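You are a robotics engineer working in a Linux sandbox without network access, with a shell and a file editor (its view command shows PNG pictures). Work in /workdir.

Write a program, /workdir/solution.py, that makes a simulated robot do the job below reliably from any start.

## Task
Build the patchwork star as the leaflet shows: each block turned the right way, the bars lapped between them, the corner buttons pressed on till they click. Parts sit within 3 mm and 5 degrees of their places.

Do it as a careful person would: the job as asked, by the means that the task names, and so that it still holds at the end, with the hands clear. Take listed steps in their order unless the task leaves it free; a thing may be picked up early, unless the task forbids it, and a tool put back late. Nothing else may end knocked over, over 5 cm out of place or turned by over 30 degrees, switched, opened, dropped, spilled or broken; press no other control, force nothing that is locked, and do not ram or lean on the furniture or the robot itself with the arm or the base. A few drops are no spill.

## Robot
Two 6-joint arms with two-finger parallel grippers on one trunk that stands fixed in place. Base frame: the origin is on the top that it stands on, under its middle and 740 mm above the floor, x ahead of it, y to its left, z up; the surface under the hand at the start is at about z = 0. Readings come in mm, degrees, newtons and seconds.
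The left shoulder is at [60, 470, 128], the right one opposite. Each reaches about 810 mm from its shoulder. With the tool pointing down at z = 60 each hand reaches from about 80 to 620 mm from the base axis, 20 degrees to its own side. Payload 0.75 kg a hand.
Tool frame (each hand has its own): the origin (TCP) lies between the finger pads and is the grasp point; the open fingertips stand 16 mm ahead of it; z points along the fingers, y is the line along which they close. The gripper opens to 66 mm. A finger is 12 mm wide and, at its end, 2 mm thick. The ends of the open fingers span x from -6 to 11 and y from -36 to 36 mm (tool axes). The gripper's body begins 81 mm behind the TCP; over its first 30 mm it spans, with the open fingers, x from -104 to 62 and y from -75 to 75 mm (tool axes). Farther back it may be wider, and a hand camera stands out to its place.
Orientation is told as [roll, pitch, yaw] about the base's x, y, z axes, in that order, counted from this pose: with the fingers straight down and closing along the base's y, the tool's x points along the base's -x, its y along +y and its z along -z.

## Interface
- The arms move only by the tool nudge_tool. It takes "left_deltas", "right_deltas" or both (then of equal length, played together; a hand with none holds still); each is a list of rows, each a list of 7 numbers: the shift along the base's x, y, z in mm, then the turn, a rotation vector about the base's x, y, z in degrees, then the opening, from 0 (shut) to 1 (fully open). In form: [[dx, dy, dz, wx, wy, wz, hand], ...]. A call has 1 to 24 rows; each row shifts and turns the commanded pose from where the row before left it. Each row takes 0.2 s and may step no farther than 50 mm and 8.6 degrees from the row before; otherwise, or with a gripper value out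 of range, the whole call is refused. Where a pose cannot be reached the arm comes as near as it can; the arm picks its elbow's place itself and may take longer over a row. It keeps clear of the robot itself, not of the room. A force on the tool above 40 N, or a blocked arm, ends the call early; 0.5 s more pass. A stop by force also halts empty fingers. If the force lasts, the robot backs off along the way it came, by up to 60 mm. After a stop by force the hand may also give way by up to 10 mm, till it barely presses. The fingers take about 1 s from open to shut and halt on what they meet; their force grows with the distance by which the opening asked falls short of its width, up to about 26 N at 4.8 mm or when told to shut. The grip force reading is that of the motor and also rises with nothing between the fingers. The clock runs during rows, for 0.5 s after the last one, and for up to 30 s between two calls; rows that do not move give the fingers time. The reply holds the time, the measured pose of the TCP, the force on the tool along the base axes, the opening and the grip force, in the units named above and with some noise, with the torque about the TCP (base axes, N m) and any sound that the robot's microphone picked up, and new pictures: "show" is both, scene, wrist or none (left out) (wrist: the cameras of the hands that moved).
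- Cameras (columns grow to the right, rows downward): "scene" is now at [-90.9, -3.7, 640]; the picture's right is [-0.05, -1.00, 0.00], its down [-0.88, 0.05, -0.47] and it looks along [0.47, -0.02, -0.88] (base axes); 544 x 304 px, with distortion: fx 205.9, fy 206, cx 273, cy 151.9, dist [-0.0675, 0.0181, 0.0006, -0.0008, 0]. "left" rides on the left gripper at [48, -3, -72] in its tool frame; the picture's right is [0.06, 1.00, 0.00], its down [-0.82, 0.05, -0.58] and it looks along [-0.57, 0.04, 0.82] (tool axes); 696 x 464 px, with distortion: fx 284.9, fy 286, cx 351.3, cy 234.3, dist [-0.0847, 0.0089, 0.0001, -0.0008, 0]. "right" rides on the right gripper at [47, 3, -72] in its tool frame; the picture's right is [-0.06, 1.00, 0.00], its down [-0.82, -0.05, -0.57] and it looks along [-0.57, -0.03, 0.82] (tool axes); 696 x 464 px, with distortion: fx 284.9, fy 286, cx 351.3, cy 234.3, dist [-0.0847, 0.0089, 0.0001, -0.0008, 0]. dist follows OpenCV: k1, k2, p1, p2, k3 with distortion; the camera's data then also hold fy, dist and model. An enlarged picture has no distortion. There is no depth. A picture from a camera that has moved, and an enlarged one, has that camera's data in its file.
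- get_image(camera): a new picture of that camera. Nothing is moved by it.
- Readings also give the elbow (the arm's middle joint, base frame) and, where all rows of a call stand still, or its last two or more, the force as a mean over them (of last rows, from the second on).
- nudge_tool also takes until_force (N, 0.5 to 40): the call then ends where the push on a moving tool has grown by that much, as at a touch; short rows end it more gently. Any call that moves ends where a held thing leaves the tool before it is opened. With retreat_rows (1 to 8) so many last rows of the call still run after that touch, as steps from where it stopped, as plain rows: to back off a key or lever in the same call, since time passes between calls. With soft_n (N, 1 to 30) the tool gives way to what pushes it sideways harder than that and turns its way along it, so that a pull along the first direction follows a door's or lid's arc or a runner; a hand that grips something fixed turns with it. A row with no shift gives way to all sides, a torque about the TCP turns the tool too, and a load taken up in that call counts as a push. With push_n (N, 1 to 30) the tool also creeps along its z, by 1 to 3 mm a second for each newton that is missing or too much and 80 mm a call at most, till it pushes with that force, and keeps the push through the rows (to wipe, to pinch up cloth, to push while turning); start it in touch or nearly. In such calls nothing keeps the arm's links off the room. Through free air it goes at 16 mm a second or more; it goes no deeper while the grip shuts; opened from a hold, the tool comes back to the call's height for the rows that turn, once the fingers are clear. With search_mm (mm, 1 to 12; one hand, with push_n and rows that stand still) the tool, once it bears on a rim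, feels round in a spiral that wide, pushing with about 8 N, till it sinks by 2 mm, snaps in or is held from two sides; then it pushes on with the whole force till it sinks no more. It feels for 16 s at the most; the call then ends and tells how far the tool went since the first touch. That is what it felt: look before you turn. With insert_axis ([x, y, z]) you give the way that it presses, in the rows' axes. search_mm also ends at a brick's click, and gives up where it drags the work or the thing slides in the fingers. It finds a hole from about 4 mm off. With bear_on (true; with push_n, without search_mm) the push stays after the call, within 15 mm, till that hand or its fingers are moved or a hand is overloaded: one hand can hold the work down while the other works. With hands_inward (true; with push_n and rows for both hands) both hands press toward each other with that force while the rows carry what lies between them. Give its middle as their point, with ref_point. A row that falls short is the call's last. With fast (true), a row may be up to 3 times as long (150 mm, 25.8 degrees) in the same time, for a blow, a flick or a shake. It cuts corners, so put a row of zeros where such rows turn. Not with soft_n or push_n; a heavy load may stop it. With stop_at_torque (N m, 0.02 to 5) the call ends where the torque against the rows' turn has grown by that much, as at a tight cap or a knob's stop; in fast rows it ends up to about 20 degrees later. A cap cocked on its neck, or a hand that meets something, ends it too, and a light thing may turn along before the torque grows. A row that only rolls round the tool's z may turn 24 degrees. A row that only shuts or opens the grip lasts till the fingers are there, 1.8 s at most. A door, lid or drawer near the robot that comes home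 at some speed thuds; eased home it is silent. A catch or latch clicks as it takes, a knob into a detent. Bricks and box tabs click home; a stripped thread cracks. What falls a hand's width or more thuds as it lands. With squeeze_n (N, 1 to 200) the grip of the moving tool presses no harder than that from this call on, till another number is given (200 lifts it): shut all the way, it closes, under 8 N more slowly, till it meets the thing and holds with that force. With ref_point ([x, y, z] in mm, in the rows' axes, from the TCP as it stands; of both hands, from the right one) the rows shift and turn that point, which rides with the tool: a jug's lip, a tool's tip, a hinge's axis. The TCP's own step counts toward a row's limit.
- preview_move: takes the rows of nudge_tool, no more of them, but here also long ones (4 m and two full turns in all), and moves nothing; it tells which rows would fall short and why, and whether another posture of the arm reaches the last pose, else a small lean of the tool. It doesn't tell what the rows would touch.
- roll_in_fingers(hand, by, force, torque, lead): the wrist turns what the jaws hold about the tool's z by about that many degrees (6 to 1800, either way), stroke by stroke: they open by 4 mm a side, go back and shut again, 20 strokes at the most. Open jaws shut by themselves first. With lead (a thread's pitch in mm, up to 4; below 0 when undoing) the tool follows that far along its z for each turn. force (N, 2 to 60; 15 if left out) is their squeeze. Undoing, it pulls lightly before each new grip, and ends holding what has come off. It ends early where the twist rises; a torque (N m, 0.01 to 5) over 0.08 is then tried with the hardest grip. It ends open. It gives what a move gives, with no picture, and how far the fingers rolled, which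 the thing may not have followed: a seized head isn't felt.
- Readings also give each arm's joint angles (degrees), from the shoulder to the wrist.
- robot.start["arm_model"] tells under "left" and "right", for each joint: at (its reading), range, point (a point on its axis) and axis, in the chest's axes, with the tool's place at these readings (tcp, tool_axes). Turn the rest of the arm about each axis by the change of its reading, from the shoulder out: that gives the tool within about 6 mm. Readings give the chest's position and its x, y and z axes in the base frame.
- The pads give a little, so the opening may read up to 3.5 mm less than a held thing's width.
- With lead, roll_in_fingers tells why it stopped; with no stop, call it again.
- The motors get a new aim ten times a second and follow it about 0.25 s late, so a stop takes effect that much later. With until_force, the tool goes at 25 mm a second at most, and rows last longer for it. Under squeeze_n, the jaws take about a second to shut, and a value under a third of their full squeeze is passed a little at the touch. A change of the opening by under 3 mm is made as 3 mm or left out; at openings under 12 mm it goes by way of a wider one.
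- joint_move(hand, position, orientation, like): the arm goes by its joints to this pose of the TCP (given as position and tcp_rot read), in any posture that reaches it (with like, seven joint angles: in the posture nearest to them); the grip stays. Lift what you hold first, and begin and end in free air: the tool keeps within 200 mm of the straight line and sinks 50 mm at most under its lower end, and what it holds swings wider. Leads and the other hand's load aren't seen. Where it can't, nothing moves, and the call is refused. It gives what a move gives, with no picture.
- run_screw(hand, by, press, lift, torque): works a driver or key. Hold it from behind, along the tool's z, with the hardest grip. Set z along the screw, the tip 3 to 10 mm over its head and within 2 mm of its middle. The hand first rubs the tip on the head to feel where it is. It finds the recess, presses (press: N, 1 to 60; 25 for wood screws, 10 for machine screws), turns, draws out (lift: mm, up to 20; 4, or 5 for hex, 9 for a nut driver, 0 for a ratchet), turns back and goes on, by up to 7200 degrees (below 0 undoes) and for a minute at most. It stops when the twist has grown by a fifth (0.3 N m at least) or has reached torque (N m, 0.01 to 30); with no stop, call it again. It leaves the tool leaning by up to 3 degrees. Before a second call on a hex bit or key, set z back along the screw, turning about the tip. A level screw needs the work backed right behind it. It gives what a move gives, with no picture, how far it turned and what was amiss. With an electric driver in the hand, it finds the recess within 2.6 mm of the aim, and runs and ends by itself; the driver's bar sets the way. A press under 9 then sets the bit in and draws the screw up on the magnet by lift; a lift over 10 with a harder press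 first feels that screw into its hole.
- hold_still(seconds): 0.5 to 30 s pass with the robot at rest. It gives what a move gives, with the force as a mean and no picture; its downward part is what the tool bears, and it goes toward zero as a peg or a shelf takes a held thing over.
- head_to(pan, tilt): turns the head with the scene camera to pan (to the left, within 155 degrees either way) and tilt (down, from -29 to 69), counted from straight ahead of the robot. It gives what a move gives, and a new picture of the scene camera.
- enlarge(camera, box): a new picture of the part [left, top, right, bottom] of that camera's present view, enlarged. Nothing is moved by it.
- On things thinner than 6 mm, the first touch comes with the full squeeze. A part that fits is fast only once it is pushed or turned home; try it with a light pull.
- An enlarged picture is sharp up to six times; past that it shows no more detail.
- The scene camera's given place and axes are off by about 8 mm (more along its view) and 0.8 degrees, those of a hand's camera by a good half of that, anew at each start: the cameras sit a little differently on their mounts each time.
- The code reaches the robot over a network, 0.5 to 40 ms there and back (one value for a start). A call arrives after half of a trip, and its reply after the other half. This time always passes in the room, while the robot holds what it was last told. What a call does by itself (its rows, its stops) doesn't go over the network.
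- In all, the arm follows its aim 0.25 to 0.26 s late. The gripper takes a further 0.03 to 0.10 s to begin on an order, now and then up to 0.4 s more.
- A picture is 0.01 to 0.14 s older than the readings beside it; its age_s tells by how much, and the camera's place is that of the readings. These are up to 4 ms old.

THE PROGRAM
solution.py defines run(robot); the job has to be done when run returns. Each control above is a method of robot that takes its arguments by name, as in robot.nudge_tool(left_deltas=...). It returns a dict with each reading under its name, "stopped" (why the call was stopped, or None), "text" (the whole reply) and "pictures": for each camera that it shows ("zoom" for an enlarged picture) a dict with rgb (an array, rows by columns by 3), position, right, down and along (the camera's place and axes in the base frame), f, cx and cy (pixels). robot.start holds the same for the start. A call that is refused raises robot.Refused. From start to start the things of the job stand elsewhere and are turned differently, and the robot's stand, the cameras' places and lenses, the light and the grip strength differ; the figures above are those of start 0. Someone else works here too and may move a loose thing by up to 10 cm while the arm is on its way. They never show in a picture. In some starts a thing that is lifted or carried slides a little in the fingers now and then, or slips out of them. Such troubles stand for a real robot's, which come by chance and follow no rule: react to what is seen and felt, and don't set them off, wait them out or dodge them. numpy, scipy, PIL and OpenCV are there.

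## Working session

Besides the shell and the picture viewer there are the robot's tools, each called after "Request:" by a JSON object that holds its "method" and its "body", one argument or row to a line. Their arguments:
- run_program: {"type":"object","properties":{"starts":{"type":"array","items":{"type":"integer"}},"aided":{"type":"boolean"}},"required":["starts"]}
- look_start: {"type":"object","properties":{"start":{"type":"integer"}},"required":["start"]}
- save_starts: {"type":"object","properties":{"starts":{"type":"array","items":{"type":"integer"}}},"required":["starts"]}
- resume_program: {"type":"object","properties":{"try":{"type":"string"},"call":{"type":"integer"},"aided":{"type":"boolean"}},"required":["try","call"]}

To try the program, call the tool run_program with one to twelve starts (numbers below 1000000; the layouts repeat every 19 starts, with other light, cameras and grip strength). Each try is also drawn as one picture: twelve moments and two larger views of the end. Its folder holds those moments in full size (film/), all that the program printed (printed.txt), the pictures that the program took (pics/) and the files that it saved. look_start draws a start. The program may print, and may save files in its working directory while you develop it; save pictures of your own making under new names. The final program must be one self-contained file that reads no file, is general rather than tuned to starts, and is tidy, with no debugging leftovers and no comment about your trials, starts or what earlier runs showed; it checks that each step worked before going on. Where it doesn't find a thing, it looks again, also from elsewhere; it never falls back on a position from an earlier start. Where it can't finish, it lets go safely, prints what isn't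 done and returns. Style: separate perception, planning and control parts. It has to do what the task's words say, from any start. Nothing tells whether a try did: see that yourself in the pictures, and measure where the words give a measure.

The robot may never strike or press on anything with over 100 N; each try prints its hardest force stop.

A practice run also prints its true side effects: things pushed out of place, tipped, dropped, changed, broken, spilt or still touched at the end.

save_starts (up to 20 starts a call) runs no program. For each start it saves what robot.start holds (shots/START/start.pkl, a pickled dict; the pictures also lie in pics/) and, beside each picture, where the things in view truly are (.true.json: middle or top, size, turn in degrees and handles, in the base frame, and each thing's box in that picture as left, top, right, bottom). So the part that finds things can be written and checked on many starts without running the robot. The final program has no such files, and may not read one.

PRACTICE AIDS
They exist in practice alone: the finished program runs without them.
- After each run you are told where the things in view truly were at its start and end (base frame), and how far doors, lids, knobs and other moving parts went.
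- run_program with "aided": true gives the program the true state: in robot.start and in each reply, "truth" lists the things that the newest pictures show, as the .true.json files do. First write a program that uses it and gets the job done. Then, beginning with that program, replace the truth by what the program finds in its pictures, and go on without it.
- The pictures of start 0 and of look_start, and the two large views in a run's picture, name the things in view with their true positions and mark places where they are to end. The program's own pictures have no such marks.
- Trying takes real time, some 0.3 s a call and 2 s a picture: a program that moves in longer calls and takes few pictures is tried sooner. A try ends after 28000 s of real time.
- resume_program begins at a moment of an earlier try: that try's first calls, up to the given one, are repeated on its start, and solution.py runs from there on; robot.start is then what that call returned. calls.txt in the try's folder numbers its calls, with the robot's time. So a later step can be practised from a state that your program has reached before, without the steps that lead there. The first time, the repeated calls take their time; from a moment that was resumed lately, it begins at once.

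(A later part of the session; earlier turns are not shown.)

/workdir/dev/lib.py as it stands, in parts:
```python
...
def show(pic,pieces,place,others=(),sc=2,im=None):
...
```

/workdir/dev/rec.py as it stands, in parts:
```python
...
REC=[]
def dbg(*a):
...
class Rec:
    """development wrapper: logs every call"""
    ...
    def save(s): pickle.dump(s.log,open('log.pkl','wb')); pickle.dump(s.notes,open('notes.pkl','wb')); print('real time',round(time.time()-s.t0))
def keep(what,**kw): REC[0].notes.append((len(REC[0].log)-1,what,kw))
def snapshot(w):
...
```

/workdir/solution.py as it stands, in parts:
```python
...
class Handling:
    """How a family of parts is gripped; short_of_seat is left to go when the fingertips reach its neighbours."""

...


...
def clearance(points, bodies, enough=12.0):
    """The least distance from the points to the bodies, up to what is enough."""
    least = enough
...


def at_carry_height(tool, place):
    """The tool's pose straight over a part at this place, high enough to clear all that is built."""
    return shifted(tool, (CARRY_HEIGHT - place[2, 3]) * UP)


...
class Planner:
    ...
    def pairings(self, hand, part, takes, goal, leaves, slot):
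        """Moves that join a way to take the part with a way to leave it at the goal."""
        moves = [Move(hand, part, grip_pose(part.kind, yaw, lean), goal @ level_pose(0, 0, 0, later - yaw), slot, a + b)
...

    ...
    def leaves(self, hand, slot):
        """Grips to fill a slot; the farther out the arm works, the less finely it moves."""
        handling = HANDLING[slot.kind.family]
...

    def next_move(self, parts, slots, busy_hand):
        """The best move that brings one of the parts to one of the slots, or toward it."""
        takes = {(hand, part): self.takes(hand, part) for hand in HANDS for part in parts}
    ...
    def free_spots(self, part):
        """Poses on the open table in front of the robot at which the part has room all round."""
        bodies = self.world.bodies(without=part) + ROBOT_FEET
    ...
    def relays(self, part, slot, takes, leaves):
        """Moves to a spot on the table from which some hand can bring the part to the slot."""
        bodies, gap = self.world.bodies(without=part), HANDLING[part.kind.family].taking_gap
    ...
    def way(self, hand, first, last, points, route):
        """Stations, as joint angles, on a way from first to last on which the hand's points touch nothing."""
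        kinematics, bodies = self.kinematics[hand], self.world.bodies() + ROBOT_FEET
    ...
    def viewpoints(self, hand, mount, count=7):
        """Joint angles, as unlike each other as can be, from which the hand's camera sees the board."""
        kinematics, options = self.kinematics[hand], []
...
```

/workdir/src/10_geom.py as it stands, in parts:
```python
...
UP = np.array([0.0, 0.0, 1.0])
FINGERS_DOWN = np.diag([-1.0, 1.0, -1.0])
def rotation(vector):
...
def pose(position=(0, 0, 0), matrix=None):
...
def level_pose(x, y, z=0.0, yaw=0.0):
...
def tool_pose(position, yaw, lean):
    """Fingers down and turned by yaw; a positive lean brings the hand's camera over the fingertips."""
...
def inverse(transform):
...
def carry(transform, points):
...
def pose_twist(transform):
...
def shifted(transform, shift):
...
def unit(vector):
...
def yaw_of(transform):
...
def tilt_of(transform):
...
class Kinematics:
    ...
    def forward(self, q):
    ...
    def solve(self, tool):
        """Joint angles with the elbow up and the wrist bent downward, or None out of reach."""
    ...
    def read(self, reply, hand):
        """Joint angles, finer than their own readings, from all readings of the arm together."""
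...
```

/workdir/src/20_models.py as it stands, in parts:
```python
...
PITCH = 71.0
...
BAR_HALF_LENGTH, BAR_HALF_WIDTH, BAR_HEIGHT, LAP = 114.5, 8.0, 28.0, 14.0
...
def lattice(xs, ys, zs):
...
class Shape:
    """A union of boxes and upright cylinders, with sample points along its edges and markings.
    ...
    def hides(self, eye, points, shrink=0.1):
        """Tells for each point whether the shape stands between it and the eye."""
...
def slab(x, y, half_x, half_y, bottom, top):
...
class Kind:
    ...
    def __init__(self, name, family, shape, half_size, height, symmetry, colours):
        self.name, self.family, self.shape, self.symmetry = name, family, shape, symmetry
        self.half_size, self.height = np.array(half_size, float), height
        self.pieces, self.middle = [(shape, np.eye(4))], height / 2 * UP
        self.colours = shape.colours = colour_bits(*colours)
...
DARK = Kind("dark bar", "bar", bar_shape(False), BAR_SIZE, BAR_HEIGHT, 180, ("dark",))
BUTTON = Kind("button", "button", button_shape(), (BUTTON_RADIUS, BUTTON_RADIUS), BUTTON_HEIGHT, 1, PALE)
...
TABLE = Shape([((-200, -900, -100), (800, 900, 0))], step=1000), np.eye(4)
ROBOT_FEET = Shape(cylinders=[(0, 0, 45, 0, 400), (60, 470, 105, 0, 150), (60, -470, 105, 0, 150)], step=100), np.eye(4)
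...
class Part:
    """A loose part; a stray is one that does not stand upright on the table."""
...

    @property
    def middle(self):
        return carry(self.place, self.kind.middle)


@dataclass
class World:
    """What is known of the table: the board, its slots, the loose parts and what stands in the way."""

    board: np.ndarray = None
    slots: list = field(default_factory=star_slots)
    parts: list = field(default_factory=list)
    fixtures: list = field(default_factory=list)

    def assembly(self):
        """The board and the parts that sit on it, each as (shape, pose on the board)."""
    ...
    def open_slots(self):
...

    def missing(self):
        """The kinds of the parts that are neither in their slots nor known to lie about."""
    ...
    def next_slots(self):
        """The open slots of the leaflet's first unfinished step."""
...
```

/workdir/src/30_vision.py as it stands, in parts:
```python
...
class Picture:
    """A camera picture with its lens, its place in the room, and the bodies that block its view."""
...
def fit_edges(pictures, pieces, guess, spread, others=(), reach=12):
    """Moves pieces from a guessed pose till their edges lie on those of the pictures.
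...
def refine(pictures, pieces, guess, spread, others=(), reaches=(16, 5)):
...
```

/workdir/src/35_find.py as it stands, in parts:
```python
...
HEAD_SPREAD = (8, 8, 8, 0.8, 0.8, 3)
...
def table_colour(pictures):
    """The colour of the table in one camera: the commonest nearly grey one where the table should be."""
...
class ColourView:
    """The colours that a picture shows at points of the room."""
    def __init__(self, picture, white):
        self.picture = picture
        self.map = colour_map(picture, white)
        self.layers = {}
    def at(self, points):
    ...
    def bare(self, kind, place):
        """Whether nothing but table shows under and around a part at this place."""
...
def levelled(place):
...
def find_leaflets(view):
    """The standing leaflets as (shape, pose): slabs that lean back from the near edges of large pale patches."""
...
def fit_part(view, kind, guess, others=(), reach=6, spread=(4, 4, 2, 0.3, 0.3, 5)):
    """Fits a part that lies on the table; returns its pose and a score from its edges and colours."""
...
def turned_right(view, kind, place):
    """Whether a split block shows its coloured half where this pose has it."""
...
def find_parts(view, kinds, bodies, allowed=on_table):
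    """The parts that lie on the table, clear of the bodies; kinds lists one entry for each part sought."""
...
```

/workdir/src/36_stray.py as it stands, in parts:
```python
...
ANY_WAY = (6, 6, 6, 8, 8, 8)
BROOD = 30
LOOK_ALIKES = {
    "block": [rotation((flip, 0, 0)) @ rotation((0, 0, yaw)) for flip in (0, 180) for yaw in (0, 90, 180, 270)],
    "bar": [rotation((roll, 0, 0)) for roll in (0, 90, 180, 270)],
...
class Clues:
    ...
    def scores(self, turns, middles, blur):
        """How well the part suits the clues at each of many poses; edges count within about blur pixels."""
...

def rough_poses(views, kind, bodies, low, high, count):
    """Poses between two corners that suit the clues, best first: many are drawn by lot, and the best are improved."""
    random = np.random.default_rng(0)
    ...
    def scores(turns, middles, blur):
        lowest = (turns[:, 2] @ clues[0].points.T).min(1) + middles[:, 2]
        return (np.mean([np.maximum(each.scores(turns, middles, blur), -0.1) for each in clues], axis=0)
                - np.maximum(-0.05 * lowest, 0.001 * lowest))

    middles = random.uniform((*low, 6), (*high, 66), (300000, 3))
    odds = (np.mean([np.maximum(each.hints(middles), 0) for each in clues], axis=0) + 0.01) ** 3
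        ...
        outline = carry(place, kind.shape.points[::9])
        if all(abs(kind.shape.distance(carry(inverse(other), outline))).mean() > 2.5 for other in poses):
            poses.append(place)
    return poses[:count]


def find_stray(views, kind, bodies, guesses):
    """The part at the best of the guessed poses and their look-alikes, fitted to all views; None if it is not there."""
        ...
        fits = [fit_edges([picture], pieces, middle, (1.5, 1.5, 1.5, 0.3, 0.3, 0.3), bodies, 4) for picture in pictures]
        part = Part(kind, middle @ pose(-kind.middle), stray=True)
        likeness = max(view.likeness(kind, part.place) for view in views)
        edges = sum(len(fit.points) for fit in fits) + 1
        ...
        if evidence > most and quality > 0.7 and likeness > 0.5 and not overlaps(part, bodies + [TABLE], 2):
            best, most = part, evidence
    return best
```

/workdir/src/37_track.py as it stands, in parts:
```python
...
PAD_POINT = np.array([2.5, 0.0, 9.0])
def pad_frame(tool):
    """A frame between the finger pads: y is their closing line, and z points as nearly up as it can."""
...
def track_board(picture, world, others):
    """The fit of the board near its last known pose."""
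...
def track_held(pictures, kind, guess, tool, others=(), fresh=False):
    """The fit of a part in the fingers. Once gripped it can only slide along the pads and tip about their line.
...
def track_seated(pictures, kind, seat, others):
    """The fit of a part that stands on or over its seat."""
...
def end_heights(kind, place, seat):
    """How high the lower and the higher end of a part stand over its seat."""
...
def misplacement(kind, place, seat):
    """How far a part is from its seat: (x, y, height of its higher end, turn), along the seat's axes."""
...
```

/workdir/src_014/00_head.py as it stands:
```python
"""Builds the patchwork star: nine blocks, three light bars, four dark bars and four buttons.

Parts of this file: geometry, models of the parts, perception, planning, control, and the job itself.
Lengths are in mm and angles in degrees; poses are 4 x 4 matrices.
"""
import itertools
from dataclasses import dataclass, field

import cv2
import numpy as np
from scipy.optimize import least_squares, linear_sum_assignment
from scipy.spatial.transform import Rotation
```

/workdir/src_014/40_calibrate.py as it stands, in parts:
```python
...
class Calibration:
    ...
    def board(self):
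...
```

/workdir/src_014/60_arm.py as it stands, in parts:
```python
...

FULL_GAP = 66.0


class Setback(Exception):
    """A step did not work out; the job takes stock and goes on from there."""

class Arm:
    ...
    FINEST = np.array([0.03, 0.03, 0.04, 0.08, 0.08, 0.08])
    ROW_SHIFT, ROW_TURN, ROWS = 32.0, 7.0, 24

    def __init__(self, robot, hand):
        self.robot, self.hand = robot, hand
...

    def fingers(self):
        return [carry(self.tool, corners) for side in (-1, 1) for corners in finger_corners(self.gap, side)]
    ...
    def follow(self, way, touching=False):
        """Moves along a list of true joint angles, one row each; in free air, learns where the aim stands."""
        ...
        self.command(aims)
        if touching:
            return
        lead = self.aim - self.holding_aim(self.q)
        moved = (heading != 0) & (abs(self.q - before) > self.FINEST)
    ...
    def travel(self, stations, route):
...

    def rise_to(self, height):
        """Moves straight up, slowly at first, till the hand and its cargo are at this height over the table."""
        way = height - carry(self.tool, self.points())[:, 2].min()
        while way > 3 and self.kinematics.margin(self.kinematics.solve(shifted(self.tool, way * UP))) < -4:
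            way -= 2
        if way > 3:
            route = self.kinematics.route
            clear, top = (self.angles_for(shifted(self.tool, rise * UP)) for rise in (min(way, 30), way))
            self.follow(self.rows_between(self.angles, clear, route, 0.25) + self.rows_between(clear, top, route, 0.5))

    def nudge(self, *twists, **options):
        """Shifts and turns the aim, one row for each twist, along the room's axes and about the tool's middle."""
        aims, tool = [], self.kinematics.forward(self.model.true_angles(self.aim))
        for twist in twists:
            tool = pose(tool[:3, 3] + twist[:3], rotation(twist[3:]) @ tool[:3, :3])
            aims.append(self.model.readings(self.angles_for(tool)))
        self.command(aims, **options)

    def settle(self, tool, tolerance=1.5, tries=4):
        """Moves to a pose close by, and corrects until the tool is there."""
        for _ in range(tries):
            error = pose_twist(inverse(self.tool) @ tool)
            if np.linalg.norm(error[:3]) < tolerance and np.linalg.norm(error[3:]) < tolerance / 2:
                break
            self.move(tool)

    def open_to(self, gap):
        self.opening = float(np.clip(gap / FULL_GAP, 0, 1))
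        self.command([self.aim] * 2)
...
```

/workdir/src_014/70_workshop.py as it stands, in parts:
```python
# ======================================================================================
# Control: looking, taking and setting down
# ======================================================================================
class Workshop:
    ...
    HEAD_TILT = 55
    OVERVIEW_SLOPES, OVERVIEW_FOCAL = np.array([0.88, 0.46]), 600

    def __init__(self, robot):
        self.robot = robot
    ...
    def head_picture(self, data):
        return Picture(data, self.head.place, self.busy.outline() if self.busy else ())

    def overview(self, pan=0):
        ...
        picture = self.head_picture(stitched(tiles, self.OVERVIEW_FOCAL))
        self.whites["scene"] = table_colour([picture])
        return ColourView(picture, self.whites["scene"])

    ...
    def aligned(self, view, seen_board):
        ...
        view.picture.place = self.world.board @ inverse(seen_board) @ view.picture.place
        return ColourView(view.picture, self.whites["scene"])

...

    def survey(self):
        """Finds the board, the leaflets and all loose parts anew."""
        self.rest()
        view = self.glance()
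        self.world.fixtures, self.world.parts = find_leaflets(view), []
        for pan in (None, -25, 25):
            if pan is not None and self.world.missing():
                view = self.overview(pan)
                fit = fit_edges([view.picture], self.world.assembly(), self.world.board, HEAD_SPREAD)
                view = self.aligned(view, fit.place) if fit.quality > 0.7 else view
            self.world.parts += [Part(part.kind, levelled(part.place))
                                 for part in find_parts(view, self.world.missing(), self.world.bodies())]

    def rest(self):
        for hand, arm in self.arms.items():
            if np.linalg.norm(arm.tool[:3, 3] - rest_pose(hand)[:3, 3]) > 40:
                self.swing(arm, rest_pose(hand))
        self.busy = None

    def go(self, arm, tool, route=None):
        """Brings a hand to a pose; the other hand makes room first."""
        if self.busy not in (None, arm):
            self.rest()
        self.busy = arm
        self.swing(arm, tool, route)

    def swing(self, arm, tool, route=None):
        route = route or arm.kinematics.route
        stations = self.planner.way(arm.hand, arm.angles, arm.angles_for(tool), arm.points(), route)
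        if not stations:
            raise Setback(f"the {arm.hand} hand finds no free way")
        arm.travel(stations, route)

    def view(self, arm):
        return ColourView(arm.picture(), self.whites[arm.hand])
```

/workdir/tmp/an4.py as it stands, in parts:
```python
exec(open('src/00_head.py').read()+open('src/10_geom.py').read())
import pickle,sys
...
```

View /workdir/tmp/a.png

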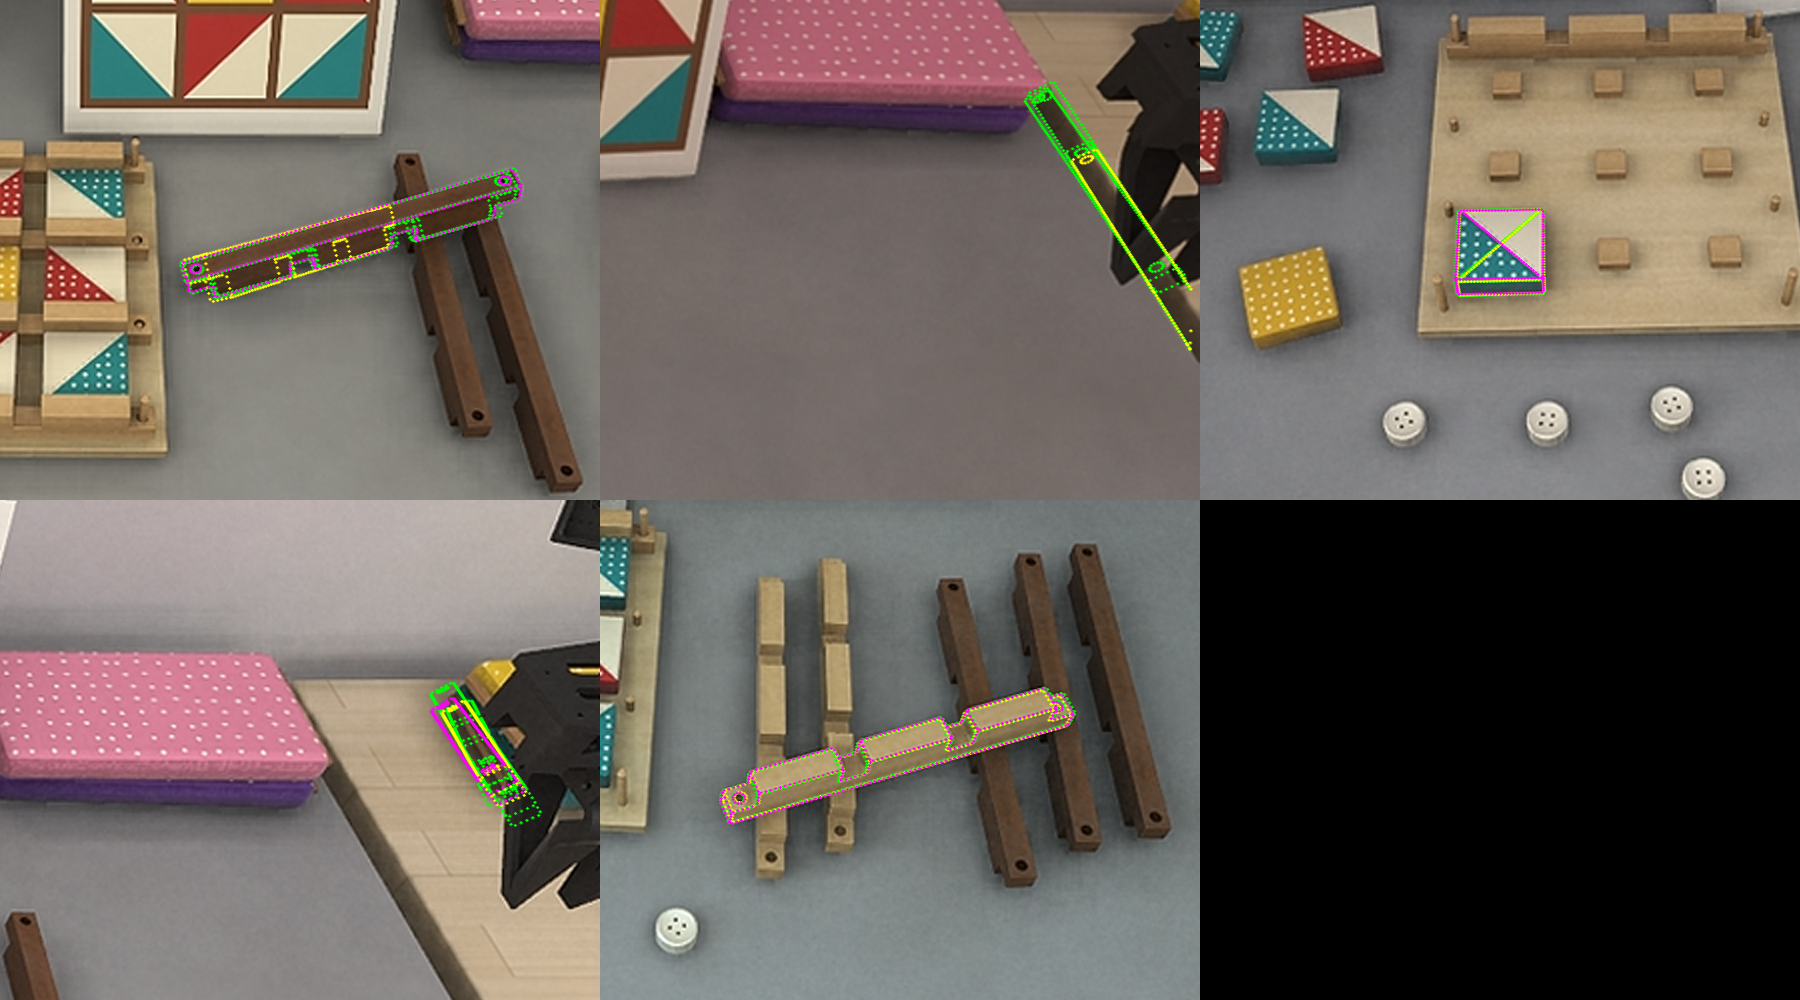

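```bash
cd /workdir && python3 - <<'E'
p='src/00_head.py'; s=open(p).read()
s=s.replace("import itertools\n","import functools\nimport itertools\n"); open(p,'w').write(s)

p='src/20_models.py'; s=open(p).read()
s=s.replace("        self.half_size, self.height = np.array(half_size, float), height\n","        self.half_size, self.width, self.height = np.array(half_size, float), 2 * half_size[1], height\n")
s=s.replace('''    """What is known of the table: the board, its slots, the loose parts and what stands in the way."""
''','''    """What is known of the table: the board, its slots, the loose parts and what stands in the way.

    doubted is a part that a hand set out to take and has not got hold of.
    """
''').replace('''    fixtures: list = field(default_factory=list)
''','''    fixtures: list = field(default_factory=list)
    doubted: Part = None
''')
s=s.replace('''    def missing(self):''','''    def strays(self):
        """The parts that have fallen, the topmost first."""
        return sorted((part for part in self.parts if part.stray), key=lambda part: -part.middle[2])

    def missing(self):''')
open(p,'w').write(s)

p='src/36_stray.py'; s=open(p).read()
s=s.replace("BROOD = 30\n","BROOD = 30\nREGION = 150.0\n")
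s=s.replace('''def rough_poses(views, kind, bodies, low, high, count):
    """Poses between two corners that suit the clues, best first: many are drawn by lot, and the best are improved."""''','''def rough_poses(views, kind, bodies, spot, count):
    """Scores and poses, best first, that suit the clues round a spot: many are drawn by lot, and the best improved."""''')
s=s.replace('''        lowest = (turns[:, 2] @ clues[0].points.T).min(1) + middles[:, 2]
        return (np.mean([np.maximum(each.scores(turns, middles, blur), -0.1) for each in clues], axis=0)
                - np.maximum(-0.05 * lowest, 0.001 * lowest))
''','''        heights = turns[:, 2] @ clues[0].points.T + middles[:, 2:]
        unlikely = np.max([-0.05 * heights.min(1), 0.001 * heights.min(1), 0.02 * (heights.max(1) - 110)], axis=0)
        return np.mean([np.maximum(each.scores(turns, middles, blur), -0.1) for each in clues], axis=0) - unlikely
''')
s=s.replace("random.uniform((*low, 6), (*high, 66), (300000, 3))","random.uniform((*(spot - REGION), 6), (*(spot + REGION), 66), (100000, 3))")
s=s.replace('''mean() > 2.5 for other in poses):
            poses.append(place)
    return poses[:count]
''','''mean() > 2.5 for _, other in poses):
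            poses.append((found[index], place))
    return poses[:count]


def settled(part):
    """The same part, as no stray if it stands upright on the table; a button is given a level y axis."""
    if tilt_of(part.place) < 5 and abs(part.place[2, 3]) < 4:
        return Part(part.kind, levelled(part.place))
    spin = np.degrees(np.arctan2(part.place[2, 1], part.place[2, 0])) * (part.kind is BUTTON)
    return Part(part.kind, part.place @ level_pose(0, 0, 0, spin), stray=True)
''')
s=s.replace("        part = Part(kind, middle @ pose(-kind.middle), stray=True)\n","        part = Part(kind, middle @ pose(-kind.middle))\n")
s=s.replace("            best, most = part, evidence\n","            best, most = settled(part), evidence\n")
open(p,'w').write(s)

p='src/37_track.py'; s=open(p).read()
s+='''

def lies_in(part, slot, board):
    """Whether a loose part has dropped into a slot, the right way round and past all that could catch it."""
    x, y, height, turn = misplacement(part.kind, part.place, board @ slot.local)
    return (part.kind is slot.kind and tilt_of(part.place) < 12 and np.hypot(x, y) < 4 and abs(turn) < 4
            and height < min(slot.catches) - 1)


def shows_colours(view, world, slot):
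    """Whether the top of a filled slot, as far as it can be seen, has the colours that its part should show."""
    kind, eye = slot.kind, view.picture.place[:3, 3]
    top = (kind.probes[:, 2] > kind.height - 3) & (kind.shape.distance(kind.probes + 3 * UP) > 0)
    points, paint = carry(world.board @ slot.local, kind.probes[top] * (0.8, 0.8, 0) + kind.height * UP), kind.paint[top]
    open_ = ~np.any([shape.hides(carry(inverse(where), eye), carry(inverse(where), points))
                     for shape, where in world.bodies()], axis=0)
    dbg('colours', kind.name, open_.sum(), np.mean(view.at(points[open_]) & paint[open_] > 0))  #DBG
    return np.sum(view.at(points[open_]) & paint[open_] > 0) >= 0.5 * open_.sum()
'''
open(p,'w').write(s)
E
cat > src/50_plan.py <<'E'

# ======================================================================================
# Planning: grips, relays and ways clear of everything on the table
# ======================================================================================

FULL_GAP = 66.0
TAKING_ROOM, LEAVING_ROOM = 14.0, 7.0
FINGERTIP = np.array([2.5, 0.0, 15.3])
TIP_REACH = 6.3
CARRY_HEIGHT = 72.0


@dataclass(frozen=True)
class Handling:
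    """How a family of parts is gripped; short_of_seat is left to go when the fingertips reach its neighbours."""

    tip_height: float
    short_of_seat: float
    yaw_step: int
    lean_costs: tuple


HANDLING = {
    "block": Handling(5.5, 0, 90, ((12, 0), (24, 0), (0, 0.3), (-12, 2))),
    "bar": Handling(15, 5, 180, ((0, 0), (10, 0), (22, 3), (-12, 1))),
    "button": Handling(2.5, 0, 20, ((12, 0), (0, 0.3), (24, 0.3))),
}


def box_points(low, high, step):
    points = lattice(*(np.linspace(a, b, int((b - a) / step) + 2) for a, b in zip(low, high)))
    return points[((points == low) | (points == high)).any(1)]


def finger_points():
    rows = []
    for z in (15.5, 13, 10, 6, 1, -5, -12, -20, -30, -40, -52):
        half, thick = 6.3 + 0.4 * (15.5 - z), np.interp(-z, (-16, 16, 52), (2, 13, 24))
        rows.append(lattice(np.linspace(-half, half, 7) + PAD_POINT[0], (0, thick), [z]))
    return np.vstack(rows)


FINGER = finger_points()
PALM_BOXES = [((-24, -76, -111), (18, 76, -78)), ((-112, -24, -135), (-30, 24, -94)),
              ((30, -14, -110), (62, 14, -70)), ((-45, -45, -245), (45, 45, -111))]
PALM_PIECES = [box_points(*box, step) for box, step in zip(PALM_BOXES, (20, 16, 16, 30))]
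PALM = np.vstack(PALM_PIECES)
HAND = Shape(PALM_BOXES + [slab(2.5, 0, 16, 25, -8, 16), slab(2.5, 0, 26, 34, -32, -8), slab(2.5, 0, 33, 40, -78, -32)],
             step=100)
JOINT_HOUSING = box_points((-40, -40, -40), (40, 40, 40), 100)


def hand_points(gap):
    finger = FINGER + (0, min(gap, FULL_GAP) / 2, 0)
    return np.vstack([finger, finger * (1, -1, 1), PALM])


def grip_pose(kind, yaw, lean):
    """The tool's pose in the frame of the upright part that it holds."""
    slant = np.radians(abs(lean))
    height = HANDLING[kind.family].tip_height + TIP_REACH * (np.cos(slant) + np.sin(slant))
    return tool_pose((0, 0, height), yaw, lean) @ pose(-PAD_POINT)


def grip_width(kind, grip):
    return kind.height if abs(grip[2, 1]) > 0.7 else kind.width


def restings(kind, grip):
    """The ways in which a grip can stand a part on the table, as (quarter turns from upright, pose), best first."""
    if abs(grip[2, 1]) > 0.7:
        return []
    axis, ways = unit(grip[:3, 1] * (1, 1, 0)), []
    for quarters in [0] if kind.family == "bar" else (0, 1, -1, 2):
        turned = pose(matrix=rotation(90 * quarters * axis))
        resting = shifted(turned, -np.r_[carry(turned, kind.middle)[:2], carry(turned, kind.shape.points)[:, 2].min()])
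        fingers, palm = (carry(resting @ grip, points)[:, 2].min() for points in (FINGER, PALM))
        if fingers > -1.5 and palm > 8:
            ways.append((abs(quarters), resting))
    return ways


@functools.cache
def rescue_grips(kind):
    """Grips from all sides for a part that may lie any way up, each with a cost for the turns that it leaves to do."""
    if kind.family == "bar":
        options = itertools.product((0, 90, 180, -90), (0, -18, 18, -57, 57, -75, 75), (7, 3), (0, 180), (0, 12, -12))
    else:
        depth = 3.5 if kind is BUTTON else 6
        options = itertools.product((0, 180), [0], [depth], range(0, 360, HANDLING[kind.family].yaw_step), range(-90, 91, 10))
    grips = []
    for roll, along, depth, yaw, lean in options:
        face = (kind.width if roll % 180 else kind.height) / 2
        grip = (pose(kind.middle, rotation((roll, 0, 0))) @ tool_pose((along, 0, face - depth), yaw, lean) @ pose(-PAD_POINT))
        quarters = [abs(roll) / 90] if kind.family == "bar" else [way[0] for way in restings(kind, grip)]
        if quarters:
            grips.append((grip, 20 * quarters[0] + abs(along) / 40 + abs(lean - 10) / 40 + 8 / depth))
    return grips


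def clearance(points, bodies, enough=12.0):
    """The least distance from the points to the bodies, up to what is enough."""
    least = enough
    for shape, where in bodies:
        local = (points - where[:3, 3]) @ where[:3, :3]
        near = ((local > shape.low - least) & (local < shape.high + least)).all(1)
        if near.any():
            least = min(least, shape.distance(local[near]).min())
        if least < 0:
            break
    return least


def at_carry_height(tool, place):
    """The tool's pose straight over a part at this place, high enough to clear all that is built."""
    return shifted(tool, (CARRY_HEIGHT - place[2, 3]) * UP)


def backed_off(tool, distance):
    """The tool's pose drawn back along its pads, as nearly upward as they allow."""
    return shifted(tool, distance * pad_frame(tool)[:3, 2])


def rest_pose(hand):
    return tool_pose((280, 470 if hand == "left" else -470, 260), 0, 0)


def other_hand(hand):
    return HANDS[1 - HANDS.index(hand)]


def joint_route(first, last, fractions):
    return [first + fraction * (last - first) for fraction in fractions]


@dataclass
class Move:
    """One hand takes a part with a grip, opened by so much room, and brings it to a goal: a slot or a spot."""

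    hand: str
    part: Part
    grip: np.ndarray
    cost: float
    goal: np.ndarray = None
    slot: Slot = None
    room: float = TAKING_ROOM

    @property
    def manner(self):
        return self.hand, self.part.kind, round(tilt_of(self.grip))


def cheapest(moves):
    return min(moves, key=lambda move: move.cost, default=None)


class Planner:
    RELAY_COST, FAILURE_COST, COSTLY = 1.5, 2.5, 10.0

    def __init__(self, world, kinematics):
        self.world, self.kinematics = world, kinematics
        self.failures = []

    def margin(self, hand, tools):
        return min(self.kinematics[hand].margin(self.kinematics[hand].solve(tool)) for tool in tools)

    def wary(self, move):
        """The same move, made dearer for each time that its like has failed."""
        move.cost += self.FAILURE_COST * self.failures.count(move.manner)
        return move

    def stances(self, hand, kind, place, room, bodies):
        """The cost of each grip (yaw, lean) with which a hand can come down on an upright part at this place."""
        handling, costs = HANDLING[kind.family], {}
        if np.linalg.norm((place[:3, 3] - self.kinematics[hand].shoulder)[:2]) > 700:
            return costs
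        points, bodies = hand_points(kind.width + room), bodies + [ROBOT_FEET]
        for yaw, (lean, lean_cost) in itertools.product(range(0, 360, handling.yaw_step), handling.lean_costs):
            low = place @ grip_pose(kind, yaw, lean)
            tools = (low, at_carry_height(low, place))
            margin = self.margin(hand, tools)
            if margin > 3:
                free = clearance(np.vstack([carry(tool, points) for tool in tools]), bodies)
                if free > 1.5:
                    costs[yaw, lean] = lean_cost / 2 + 8 / margin + 5 / free
        return costs

    def pairings(self, hand, part, takes, goal, leaves, slot):
        """Moves that join a way to take the part with a way to leave it at the goal."""
        return [self.wary(Move(hand, part, grip_pose(part.kind, yaw, lean), a + b, goal @ level_pose(0, 0, 0, later - yaw), slot))
                for (yaw, lean), a in takes.items() for (later, same), b in leaves.items()
                if same == lean and (later - yaw) % part.kind.symmetry == 0]

    def takes(self, hand, part):
        return self.stances(hand, part.kind, part.place, TAKING_ROOM, self.world.bodies(without=part))

    def leaves(self, hand, slot, without=None):
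        """Grips to fill a slot; the farther out the arm works, the less finely it moves."""
        goal = shifted(self.world.board @ slot.local, HANDLING[slot.kind.family].short_of_seat * UP)
        reach = np.linalg.norm((goal[:3, 3] - self.kinematics[hand].shoulder)[:2])
        costs = self.stances(hand, slot.kind, goal, LEAVING_ROOM, self.world.bodies(without))
        return {grip: cost + reach / 100 + max(0, reach - 590) / 8 for grip, cost in costs.items()}

    def next_move(self, parts, slots, busy_hand):
        """The best move that brings one of the parts to one of the slots, or toward it."""
        takes = {(hand, part): self.takes(hand, part) for hand in HANDS for part in parts}
        leaves = {(hand, slot): self.leaves(hand, slot) for hand in HANDS for slot in slots}
        pairs = [(part, slot) for part in parts for slot in slots if part.kind is slot.kind]
        moves = [move for hand in HANDS for part, slot in pairs for move in
                 self.pairings(hand, part, takes[hand, part], self.world.board @ slot.local, leaves[hand, slot], slot)]
        if all(move.cost > self.COSTLY for move in moves):
            pairs.sort(key=lambda pair: sum(min([99, *(cost for hand in HANDS for cost in costs[hand, key].values())])
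                                            for costs, key in zip((takes, leaves), pair)))
            moves += next(filter(None, (self.relays(part, slot, takes, leaves) for part, slot in pairs)), [])
        return min(moves, key=lambda move: move.cost + (move.hand != busy_hand), default=None)

    def visit(self, part, slot):
        """The move by which a hand would have brought a part to the slot that it lies in."""
        return cheapest(Move(hand, part, grip_pose(slot.kind, *grip), cost, self.world.board @ slot.local, slot)
                        for hand in HANDS for grip, cost in self.leaves(hand, slot, part).items())

    def free_spots(self, part):
        """Poses on the open table in front of the robot at which the part has room all round."""
        bodies = self.world.bodies(without=part) + [ROBOT_FEET]
        yaws = {"block": (0, 45), "bar": range(0, 180, 30), "button": [0]}[part.kind.family]
        spots = [level_pose(x, y, 0, yaw) for x, y, _ in lattice(np.arange(100, 470, 30), np.arange(-390, 391, 30), [0])
                 for yaw in yaws]
        return [spot for spot in spots if clearance(carry(spot, part.kind.shape.points[::3]), bodies, 24) >= 20]

    def relays(self, part, slot, takes, leaves):
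        """Moves to a spot on the table from which some hand can bring the part to the slot."""
        bodies, goal, moves = self.world.bodies(without=part), self.world.board @ slot.local, []
        if not any(takes[hand, part] for hand in HANDS) or not any(leaves[hand, slot] for hand in HANDS):
            return moves
        spots = sorted(self.free_spots(part), key=lambda spot: np.linalg.norm(spot[:2, 3] - (160, 0)))
        quarters = range(0, part.kind.symmetry, 90) if part.kind.family == "block" else [0]
        for spot in (spot @ level_pose(0, 0, 0, yaw) for spot in spots for yaw in quarters):
            there = {hand: self.stances(hand, part.kind, spot, TAKING_ROOM, bodies) for hand in HANDS}
            first = cheapest(move for hand in HANDS
                             for move in self.pairings(hand, part, takes[hand, part], spot, there[hand], None))
            second = cheapest(move for hand in HANDS
                              for move in self.pairings(hand, part, there[hand], goal, leaves[hand, slot], slot))
            if first and second:
                first.cost += second.cost + self.RELAY_COST
                moves.append(first)
            if len(moves) >= 16:
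                break
        return moves

    def rescue(self, part):
        """The best way to take a part however it lies."""
        bodies, moves = self.world.bodies(without=part) + [ROBOT_FEET, TABLE], []
        for (grip, cost), hand in itertools.product(rescue_grips(part.kind), HANDS):
            tool = part.place @ grip
            if tool[2, 2] > -0.55 or abs(tool[2, 1]) > 0.75 or moves and cost > moves[0].cost:
                continue
            tools = [backed_off(tool, distance) for distance in (0, 12, 30, CARRY_HEIGHT)]
            margin = self.margin(hand, (tool, tools[-1], shifted(tool, 50 * UP)))
            for room in (TAKING_ROOM, TAKING_ROOM / 2) if margin > 3 else ():
                points = hand_points(grip_width(part.kind, grip) + room)
                free = clearance(np.vstack([carry(each, points) for each in tools]), bodies)
                if free > 0.5:
                    move = Move(hand, part, grip, cost + 16 / margin + 4 / free + 40 / room, room=room)
                    moves = [cheapest(moves + [self.wary(move)])]
        return cheapest(moves)

    def handover(self, giver, cargo):
        """The move by which the other hand takes a held bar in mid-air, a quarter turn nearer to upright."""
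        taker, held, moves = other_hand(giver), inverse(cargo.place), []
        bodies, points = self.world.bodies() + [ROBOT_FEET], hand_points(FULL_GAP)
        for grip, cost in rescue_grips(cargo.kind):
            if grip[2, 2] > held[2, 2] - 0.6 or abs(grip[:3, 2] @ held[:3, 2]) > 0.3 or abs(grip[0, 3] - held[0, 3]) < 68:
                continue
            up = -grip[:3, 2] - held[:3, 2]
            roll = pose(matrix=rotation((np.degrees(np.arctan2(up[1], up[2])), 0, 0)))
            for x, yaw in itertools.product((240, 290, 340), range(0, 360, 15)):
                place = level_pose(x, 0, 170, yaw) @ roll
                giving, taking = place @ held, place @ grip
                if giving[1, 2] * self.kinematics[giver].shoulder[1] > 0 or abs(giving[1, 2]) < 0.55:
                    continue
                tools = {hand: (tool, backed_off(tool, CARRY_HEIGHT)) for hand, tool in ((giver, giving), (taker, taking))}
                margin = min(self.margin(hand, poses) for hand, poses in tools.items())
                if margin > 5 and clearance(np.vstack([carry(tool, points) for tool in (giving, taking)]), bodies, 30) > 25:
                    moves.append(self.wary(Move(taker, Part(cargo.kind, place, stray=True), grip, cost + 40 / margin, room=24)))
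        return cheapest(moves)

    def putting_down(self, hand, cargo, spots):
        """A move that stands what a hand holds on one of these spots, as nearly upright as its grip allows."""
        kind, grip, bodies = cargo.kind, inverse(cargo.place), self.world.bodies() + [ROBOT_FEET]
        points = hand_points(kind.width + TAKING_ROOM)

        def moves(resting, turn):
            for spot in spots:
                goal = spot @ level_pose(0, 0, 0, turn) @ resting
                tools = (goal @ grip, shifted(goal @ grip, CARRY_HEIGHT * UP))
                margin = self.margin(hand, tools)
                if margin > 6 and clearance(np.vstack([carry(tool, points) for tool in tools]), bodies) > 8:
                    yield Move(hand, cargo, grip, np.linalg.norm(goal[:2, 3] - (200, 0)) / 100 + 20 / margin, goal)

        for quarters, resting in restings(kind, grip):
            turns = range(0, 360, {"block": 90, "bar": 180, "button": 45}[kind.family])
            best = list(filter(None, (cheapest(moves(resting, turn)) for turn in turns)))
            for move in best if quarters else ():
                sequel = self.rescue(Part(kind, move.goal, stray=True))
                move.cost += sequel.cost if sequel else 100
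            if best:
                return cheapest(best)
        return None

    def way(self, hand, first, last, points, route, obstacles):
        """Stations, as joint angles, on a way from first to last on which the hand's points touch nothing."""
        kinematics, bodies = self.kinematics[hand], self.world.bodies() + [ROBOT_FEET, TABLE] + obstacles
        ends = [kinematics.forward(angles) for angles in (first, last)]

        def room(stations):
            steps = [angles for a, b in zip([first] + stations, stations)
                     for angles in route(a, b, np.linspace(0.04, 0.96, 24))]
            if min(map(kinematics.margin, steps)) < -4:
                return -np.inf
            return clearance(np.vstack([carry(kinematics.forward(angles), points) for angles in steps]), bodies, 14)

        detours = [[]]
        for shift in ((-50, 0, 20), (-100, 0, 30), (0, 0, 50), (-160, 0, 40), (60, 0, 30), (-50, 0, 110)):
            near_first, near_last = (kinematics.solve(shifted(tool, shift)) for tool in ends)
            detours += [vias for vias in ([near_last], [near_first], [near_first, near_last])
                        if all(kinematics.margin(via) > 0 for via in vias)]
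        best, most = [], -np.inf
        for vias in detours:
            found = room(vias + [last])
            if found > most + 1:
                best, most = vias, found
            if most >= 13:
                break
        return best + [last] if most > 0 else None

    def outlooks(self, hand, mount, target, distances, lowest):
        """Joint angles at which the hand's camera has the target ahead of its fingers, and the hand is clear of all."""
        kinematics, options = self.kinematics[hand], []
        points, bodies = hand_points(FULL_GAP), self.world.bodies() + [ROBOT_FEET]
        for yaw, lean, roll, distance in itertools.product(range(-180, 180, 30), (0, 20, 40), (-25, 0, 25), distances):
            turn = rotation((0, 0, yaw)) @ rotation((roll, 0, 0)) @ rotation((0, lean, 0)) @ FINGERS_DOWN
            tool = pose(target - turn @ carry(mount, distance * np.array([0, -0.29, 0.96])), turn)
            angles, placed = kinematics.solve(tool), carry(tool, points)
            if (kinematics.margin(angles) > 8 and abs(angles[5]) < 150 and placed[:, 2].min() > lowest
                    and clearance(placed, bodies, 50) > 45):
                options.append(angles)
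        return options

    def viewpoints(self, hand, mount, count=7):
        """Joint angles, as unlike each other as can be, from which the hand's camera sees the board."""
        options = self.outlooks(hand, mount, self.world.board[:3, 3], (210, 290), 95)
        weighted = np.array(options) * (1, 1, 1, 1, 1, 0.4)
        chosen = [np.argmin(np.linalg.norm(weighted - weighted.mean(0), axis=1))]
        while len(chosen) < count:
            chosen.append(np.argmax(np.min([np.linalg.norm(weighted - weighted[index], axis=1) for index in chosen], 0)))
        return [options[chosen[0]]] + sorted((options[index] for index in chosen[1:]), key=lambda angles: angles[5])

    def lookouts(self, hand, mount, target, eye):
        """Two poses of the tool for a close look at the target, from other sides than a given eye."""
        tools = [self.kinematics[hand].forward(angles) for angles in self.outlooks(hand, mount, target, (190, 240), 115)]
        sights = {index: (tool @ mount)[:3, 3] - target for index, tool in enumerate(tools)}
        taken, chosen = [unit(eye - target)], []
        for _ in range(2 * bool(tools)):
            best = max(sights, key=lambda index: min(0.7, *(np.linalg.norm(unit(sights[index]) - each) for each in taken))
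                       + 0.5 * unit(sights[index])[2] - np.linalg.norm(sights[index]) / 500)
            taken.append(unit(sights[best]))
            chosen.append(tools[best])
        return chosen
E
python3 - <<'E'
p='/workdir/src/60_arm.py'; s=open(p).read()
s=s.replace("FULL_GAP = 66.0\n\n\nclass Setback","\nclass Setback")
s=s.replace("    ROW_SHIFT, ROW_TURN, ROWS = 32.0, 7.0, 24\n","    ROW_SHIFT, ROW_TURN, ROWS = 32.0, 7.0, 24\n    CONTACT = 6.0\n")
s=s.replace('''    def fingers(self):''','''    @property
    def holding(self):
        return self.cargo is not None and self.gap > grip_width(self.cargo.kind, inverse(self.cargo.place)) - 4

    @property
    def away(self):
        return np.linalg.norm(self.tool[:3, 3] - rest_pose(self.hand)[:3, 3]) > 40

    def bodies(self):
        """The hand and what it carries, each as (shape, pose)."""
        return [(HAND, self.tool)] + ([(self.cargo.kind.shape, self.tool @ self.cargo.place)] if self.cargo else [])

    def fingers(self):''')
s=s.replace("        if touching:\n            return\n","        if touching or self.force[2] > self.CONTACT:\n            return\n")
a=s.index('    def rise_to(self, height):'); b=s.index('    def nudge(self')
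s=s[:a]+'''    def rise_to(self, height):
        """Moves up, slowly at first, till hand and cargo are at this height; empty fingers first slide out."""
        out = UP if self.cargo else pad_frame(self.tool)[:3, 2]
        needed = max(height - carry(self.tool, self.points())[:, 2].min(), 0 if self.cargo else 35)
        for way in np.arange(needed, 3, -2):
            clear = shifted(self.tool, min(way, 35) * out)
            stations = [self.kinematics.solve(tool) for tool in (clear, shifted(clear, max(way - 35, 0) * UP))]
            if min(map(self.kinematics.margin, stations)) > -4:
                route = self.kinematics.route
                self.follow(self.rows_between(self.angles, stations[0], route, 0.25) + self.rows_between(*stations, route, 0.5))
                return

    def release(self):
        """Opens the fingers a little and draws them clear."""
        self.relax()
        self.open_to(self.gap + LEAVING_ROOM + 1)
        self.cargo = None
        self.rise_to(CARRY_HEIGHT + 10)

    def abandon(self):
        """Lowers the cargo onto whatever is under it and lets go."""
        for _ in range(40):
            if self.force[2] > self.CONTACT or carry(self.tool, self.points())[:, 2].min() < 0:
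                break
            self.move(shifted(self.tool, -7 * UP), touching=True)
        self.release()

'''+s[b:]
open(p,'w').write(s)

p='/workdir/src/70_workshop.py'; s=open(p).read()
a=s.index('    def survey(self):')
s=s[:a]+'''    def survey(self):
        """Finds the board, the leaflets and all loose parts anew."""
        hints = [(part.kind, part.middle[:2]) for part in self.world.strays()]
        last_spot = [self.busy.tool[:2, 3]] if self.busy else []
        self.rest()
        overviews = [self.glance()]
        self.world.fixtures, self.world.parts = find_leaflets(overviews[0]), []
        self.add_parts(overviews[0])
        for pan in (-25, 25):
            if self.world.missing():
                view = self.overview(pan)
                fit = fit_edges([view.picture], self.world.assembly(), self.world.board, HEAD_SPREAD)
                overviews.append(self.aligned(view, fit.place) if fit.quality > 0.7 else view)
                self.add_parts(overviews[-1])
        self.world.doubted = None
        for kind in self.world.missing():
            self.seek(kind, overviews, [spot for each, spot in hints if each is kind] + last_spot)

    def add_parts(self, view):
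        """Notes the parts that a view shows upright on the table, but for one that a hand has just failed to take."""
        doubted = self.world.doubted
        self.world.parts += [Part(part.kind, levelled(part.place))
                             for part in find_parts(view, self.world.missing(), self.world.bodies())
                             if not doubted or np.linalg.norm(part.middle - doubted.middle) > 10]

    def seek(self, kind, overviews, likely):
        """Looks closely for a part that may lie any way up: round the likely spots, then all over the table."""
        def leads(spots):
            for spot in spots:
                overview = max(overviews, key=lambda view: view.picture.place[:3, 2] @ unit(np.r_[spot, 0] - view.picture.place[:3, 3]))
                score, place = rough_poses([overview], kind, self.world.bodies(), spot, 1)[0]
                yield score, spot, carry(place, kind.middle) if score > 0.5 else np.r_[spot, 10], overview

        def all_leads():
            yield from leads(likely)
            yield from sorted(leads(self.SEARCH_SPOTS), key=lambda lead: -lead[0])

        for score, spot, target, overview in all_leads():
            dbg('SEEK', kind.name, score, spot, target)  #DBG
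            views, bodies = self.close_views(target), self.world.bodies()
            if views:
                views.append(overview)
                keep('seek', kind=kind.name, spot=spot, views=[(dict(rgb=cv2.imencode('.png', np.clip(v.picture.rgb, 0, 255).astype(np.uint8))[1], f=v.picture.focal[0], fy=v.picture.focal[1], cx=v.picture.middle[0] + .5, cy=v.picture.middle[1] + .5, dist=v.picture.distortion), v.picture.place, v.picture.blockers, v.white) for v in views]); snapshot(self)  #DBG
                guesses = [place for _, place in rough_poses(views, kind, bodies, spot, 5)]
                guesses += [self.world.board @ slot.local for slot in self.world.next_slots() if slot.kind is kind]
                part = find_stray(views, kind, bodies, guesses)
                if part:
                    dbg('FOUND', part.stray, part.middle, round(tilt_of(part.place))); keep('found', place=part.place)  #DBG
                    self.world.parts.append(part)
                    return

    def close_views(self, target):
        """Two views of a target from the hand that gets nearest to it, or none."""
        for arm in sorted(self.arms.values(), key=lambda each: np.linalg.norm(each.kinematics.shoulder - target)):
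            views = []
            for tool in self.planner.lookouts(arm.hand, arm.model.mount, target, self.head.place[:3, 3]):
                arm.opening = 1.0
                self.go(arm, tool)
                views.append(self.view(arm))
            if views:
                return views
        return []

    def rest(self):
        for arm in self.arms.values():
            if arm.away:
                self.swing(arm, rest_pose(arm.hand))
        self.busy = None

    def go(self, arm, tool, route=None):
        """Brings a hand to a pose; the other hand makes room first."""
        other = self.arms[other_hand(arm.hand)]
        if other.away:
            self.swing(other, rest_pose(other.hand))
        self.swing(arm, tool, route)

    def swing(self, arm, tool, route=None):
        self.busy, route = arm, route or arm.kinematics.route
        obstacles = self.arms[other_hand(arm.hand)].bodies()
        stations = self.planner.way(arm.hand, arm.angles, arm.angles_for(tool), arm.points(), route, obstacles)
        if not stations:
            raise Setback(f"the {arm.hand} hand finds no free way")
        arm.travel(stations, route)

    def view(self, arm):
        return ColourView(arm.picture(), self.whites[arm.hand])
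'''
s=s.replace("    OVERVIEW_SLOPES, OVERVIEW_FOCAL = np.array([0.88, 0.46]), 600\n","    OVERVIEW_SLOPES, OVERVIEW_FOCAL = np.array([0.88, 0.46]), 600\n    SEARCH_SPOTS = lattice((140, 420), (-540, -270, 0, 270, 540), [0])[:, :2]\n")
s=s.replace("        return Picture(data, self.head.place, self.busy.outline() if self.busy else ())","        return Picture(data, self.head.place, [piece for arm in self.arms.values() if arm.away for piece in arm.outline()])")
s=s.replace("# Control: looking, taking and setting down","# Control: looking about and moving through the room")
open(p,'w').write(s)
p='/workdir/src/35_find.py'; s=open(p).read()
s=s.replace("        self.picture = picture\n        self.map","        self.picture, self.white = picture, white\n        self.map").replace("        return ColourView(view.picture, self.whites[\"scene\"])","")
open(p,'w').write(s)
p='/workdir/src/70_workshop.py'; s=open(p).read()
s=s.replace('''        return ColourView(view.picture, self.whites["scene"])''','''        return ColourView(view.picture, view.white)''')
s=s.replace('''        self.whites["scene"] = table_colour([picture])
        return ColourView(picture, self.whites["scene"])''','''        self.whites["scene"] = table_colour([picture])  #DBG
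        return ColourView(picture, table_colour([picture]))''')
open(p,'w').write(s)
E
cat > src/80_handle.py <<'E'

# ======================================================================================
# Control: taking, setting down and fitting in
# ======================================================================================


class Handler:
    """Takes the part of a planned move, from where it lies or from the other hand, and sets it down."""

    def __init__(self, workshop, move):
        self.workshop, self.world, self.move = workshop, workshop.world, move
        self.arm, self.other = workshop.arms[move.hand], workshop.arms[other_hand(move.hand)]
        self.kind = move.part.kind

    @property
    def place(self):
        return self.arm.tool @ self.arm.cargo.place

    def see_part(self, guess, reaches, tolerance):
        """Measures where the part to be taken lies for this hand."""
        view, place, stray = self.workshop.view(self.arm), guess, self.move.part.stray
        others = self.world.bodies(without=self.move.part) + [(HAND, self.other.tool)]
        for reach in reaches:
            place, score = fit_part(view, self.kind, place, others, reach, (5, 5, 4, 1, 1, 1) if stray else (8, 8, 5, 0.3, 0.3, 5))
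        keep('hover', hand=self.arm.hand, kind=self.kind.name, cam=view.picture.place, tool=self.arm.tool, place=place, board=self.world.board, filled=[x.filled for x in self.world.slots])  #DBG
        dbg('hover', round(score, 2), pose_twist(inverse(guess) @ place))  #DBG
        if score < 0.6 or np.linalg.norm(place[:2, 3] - guess[:2, 3]) > tolerance:
            raise Setback(f"the {self.kind.name} is not where it was")
        if stray:
            return place
        if not turned_right(view, self.kind, place):
            raise Setback(f"the {self.kind.name} does not lie as it seemed to")
        return level_pose(*place[:3, 3], yaw_of(guess if self.kind is BUTTON else place))

    def see_held(self, pictures, others=(), fresh=False):
        """Measures how the part sits in the fingers."""
        if not self.arm.holding:
            raise Setback(f"the {self.kind.name} has slipped out")
        fit = track_held(pictures, self.kind, self.place, self.arm.tool, others, fresh)
        dbg('  held', round(fit.quality, 2), pose_twist(inverse(self.place) @ fit.place))  #DBG
        if fit.quality > 0.5:
            self.arm.cargo.place = inverse(self.arm.tool) @ fit.place
        return fit.quality > 0.5

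    def grasp(self, place):
        """Comes down on the part, with two looks on the way, and closes the fingers on it."""
        arm, grip = self.arm, self.move.grip
        width = grip_width(self.kind, grip)
        arm.opening = min(1.0, (width + self.move.room) / FULL_GAP)
        self.workshop.swing(arm, backed_off(place @ grip, CARRY_HEIGHT))
        place = self.see_part(place, (12, 6) if self.move.part.stray else (24, 8), 16)
        outline = carry(inverse(pad_frame(place @ grip)) @ place, self.kind.shape.points)
        arm.settle(backed_off(place @ grip, outline[abs(outline[:, 0]) < 30, 2].max() + 17), 2.5)
        place = self.see_part(place, (8,), 6)
        arm.move(backed_off(place @ grip, 1), 0.3)
        arm.settle(place @ grip, 1.5, 2)
        dbg('at part', pose_twist(inverse(place @ grip) @ arm.tool), arm.force)  #DBG
        held = inverse(arm.tool) @ place
        arm.open_to(0)
        dbg('gripped', arm.gap, arm.force)  #DBG
        if abs(arm.gap - width + 1) > 3:
            arm.open_to(width + self.move.room)
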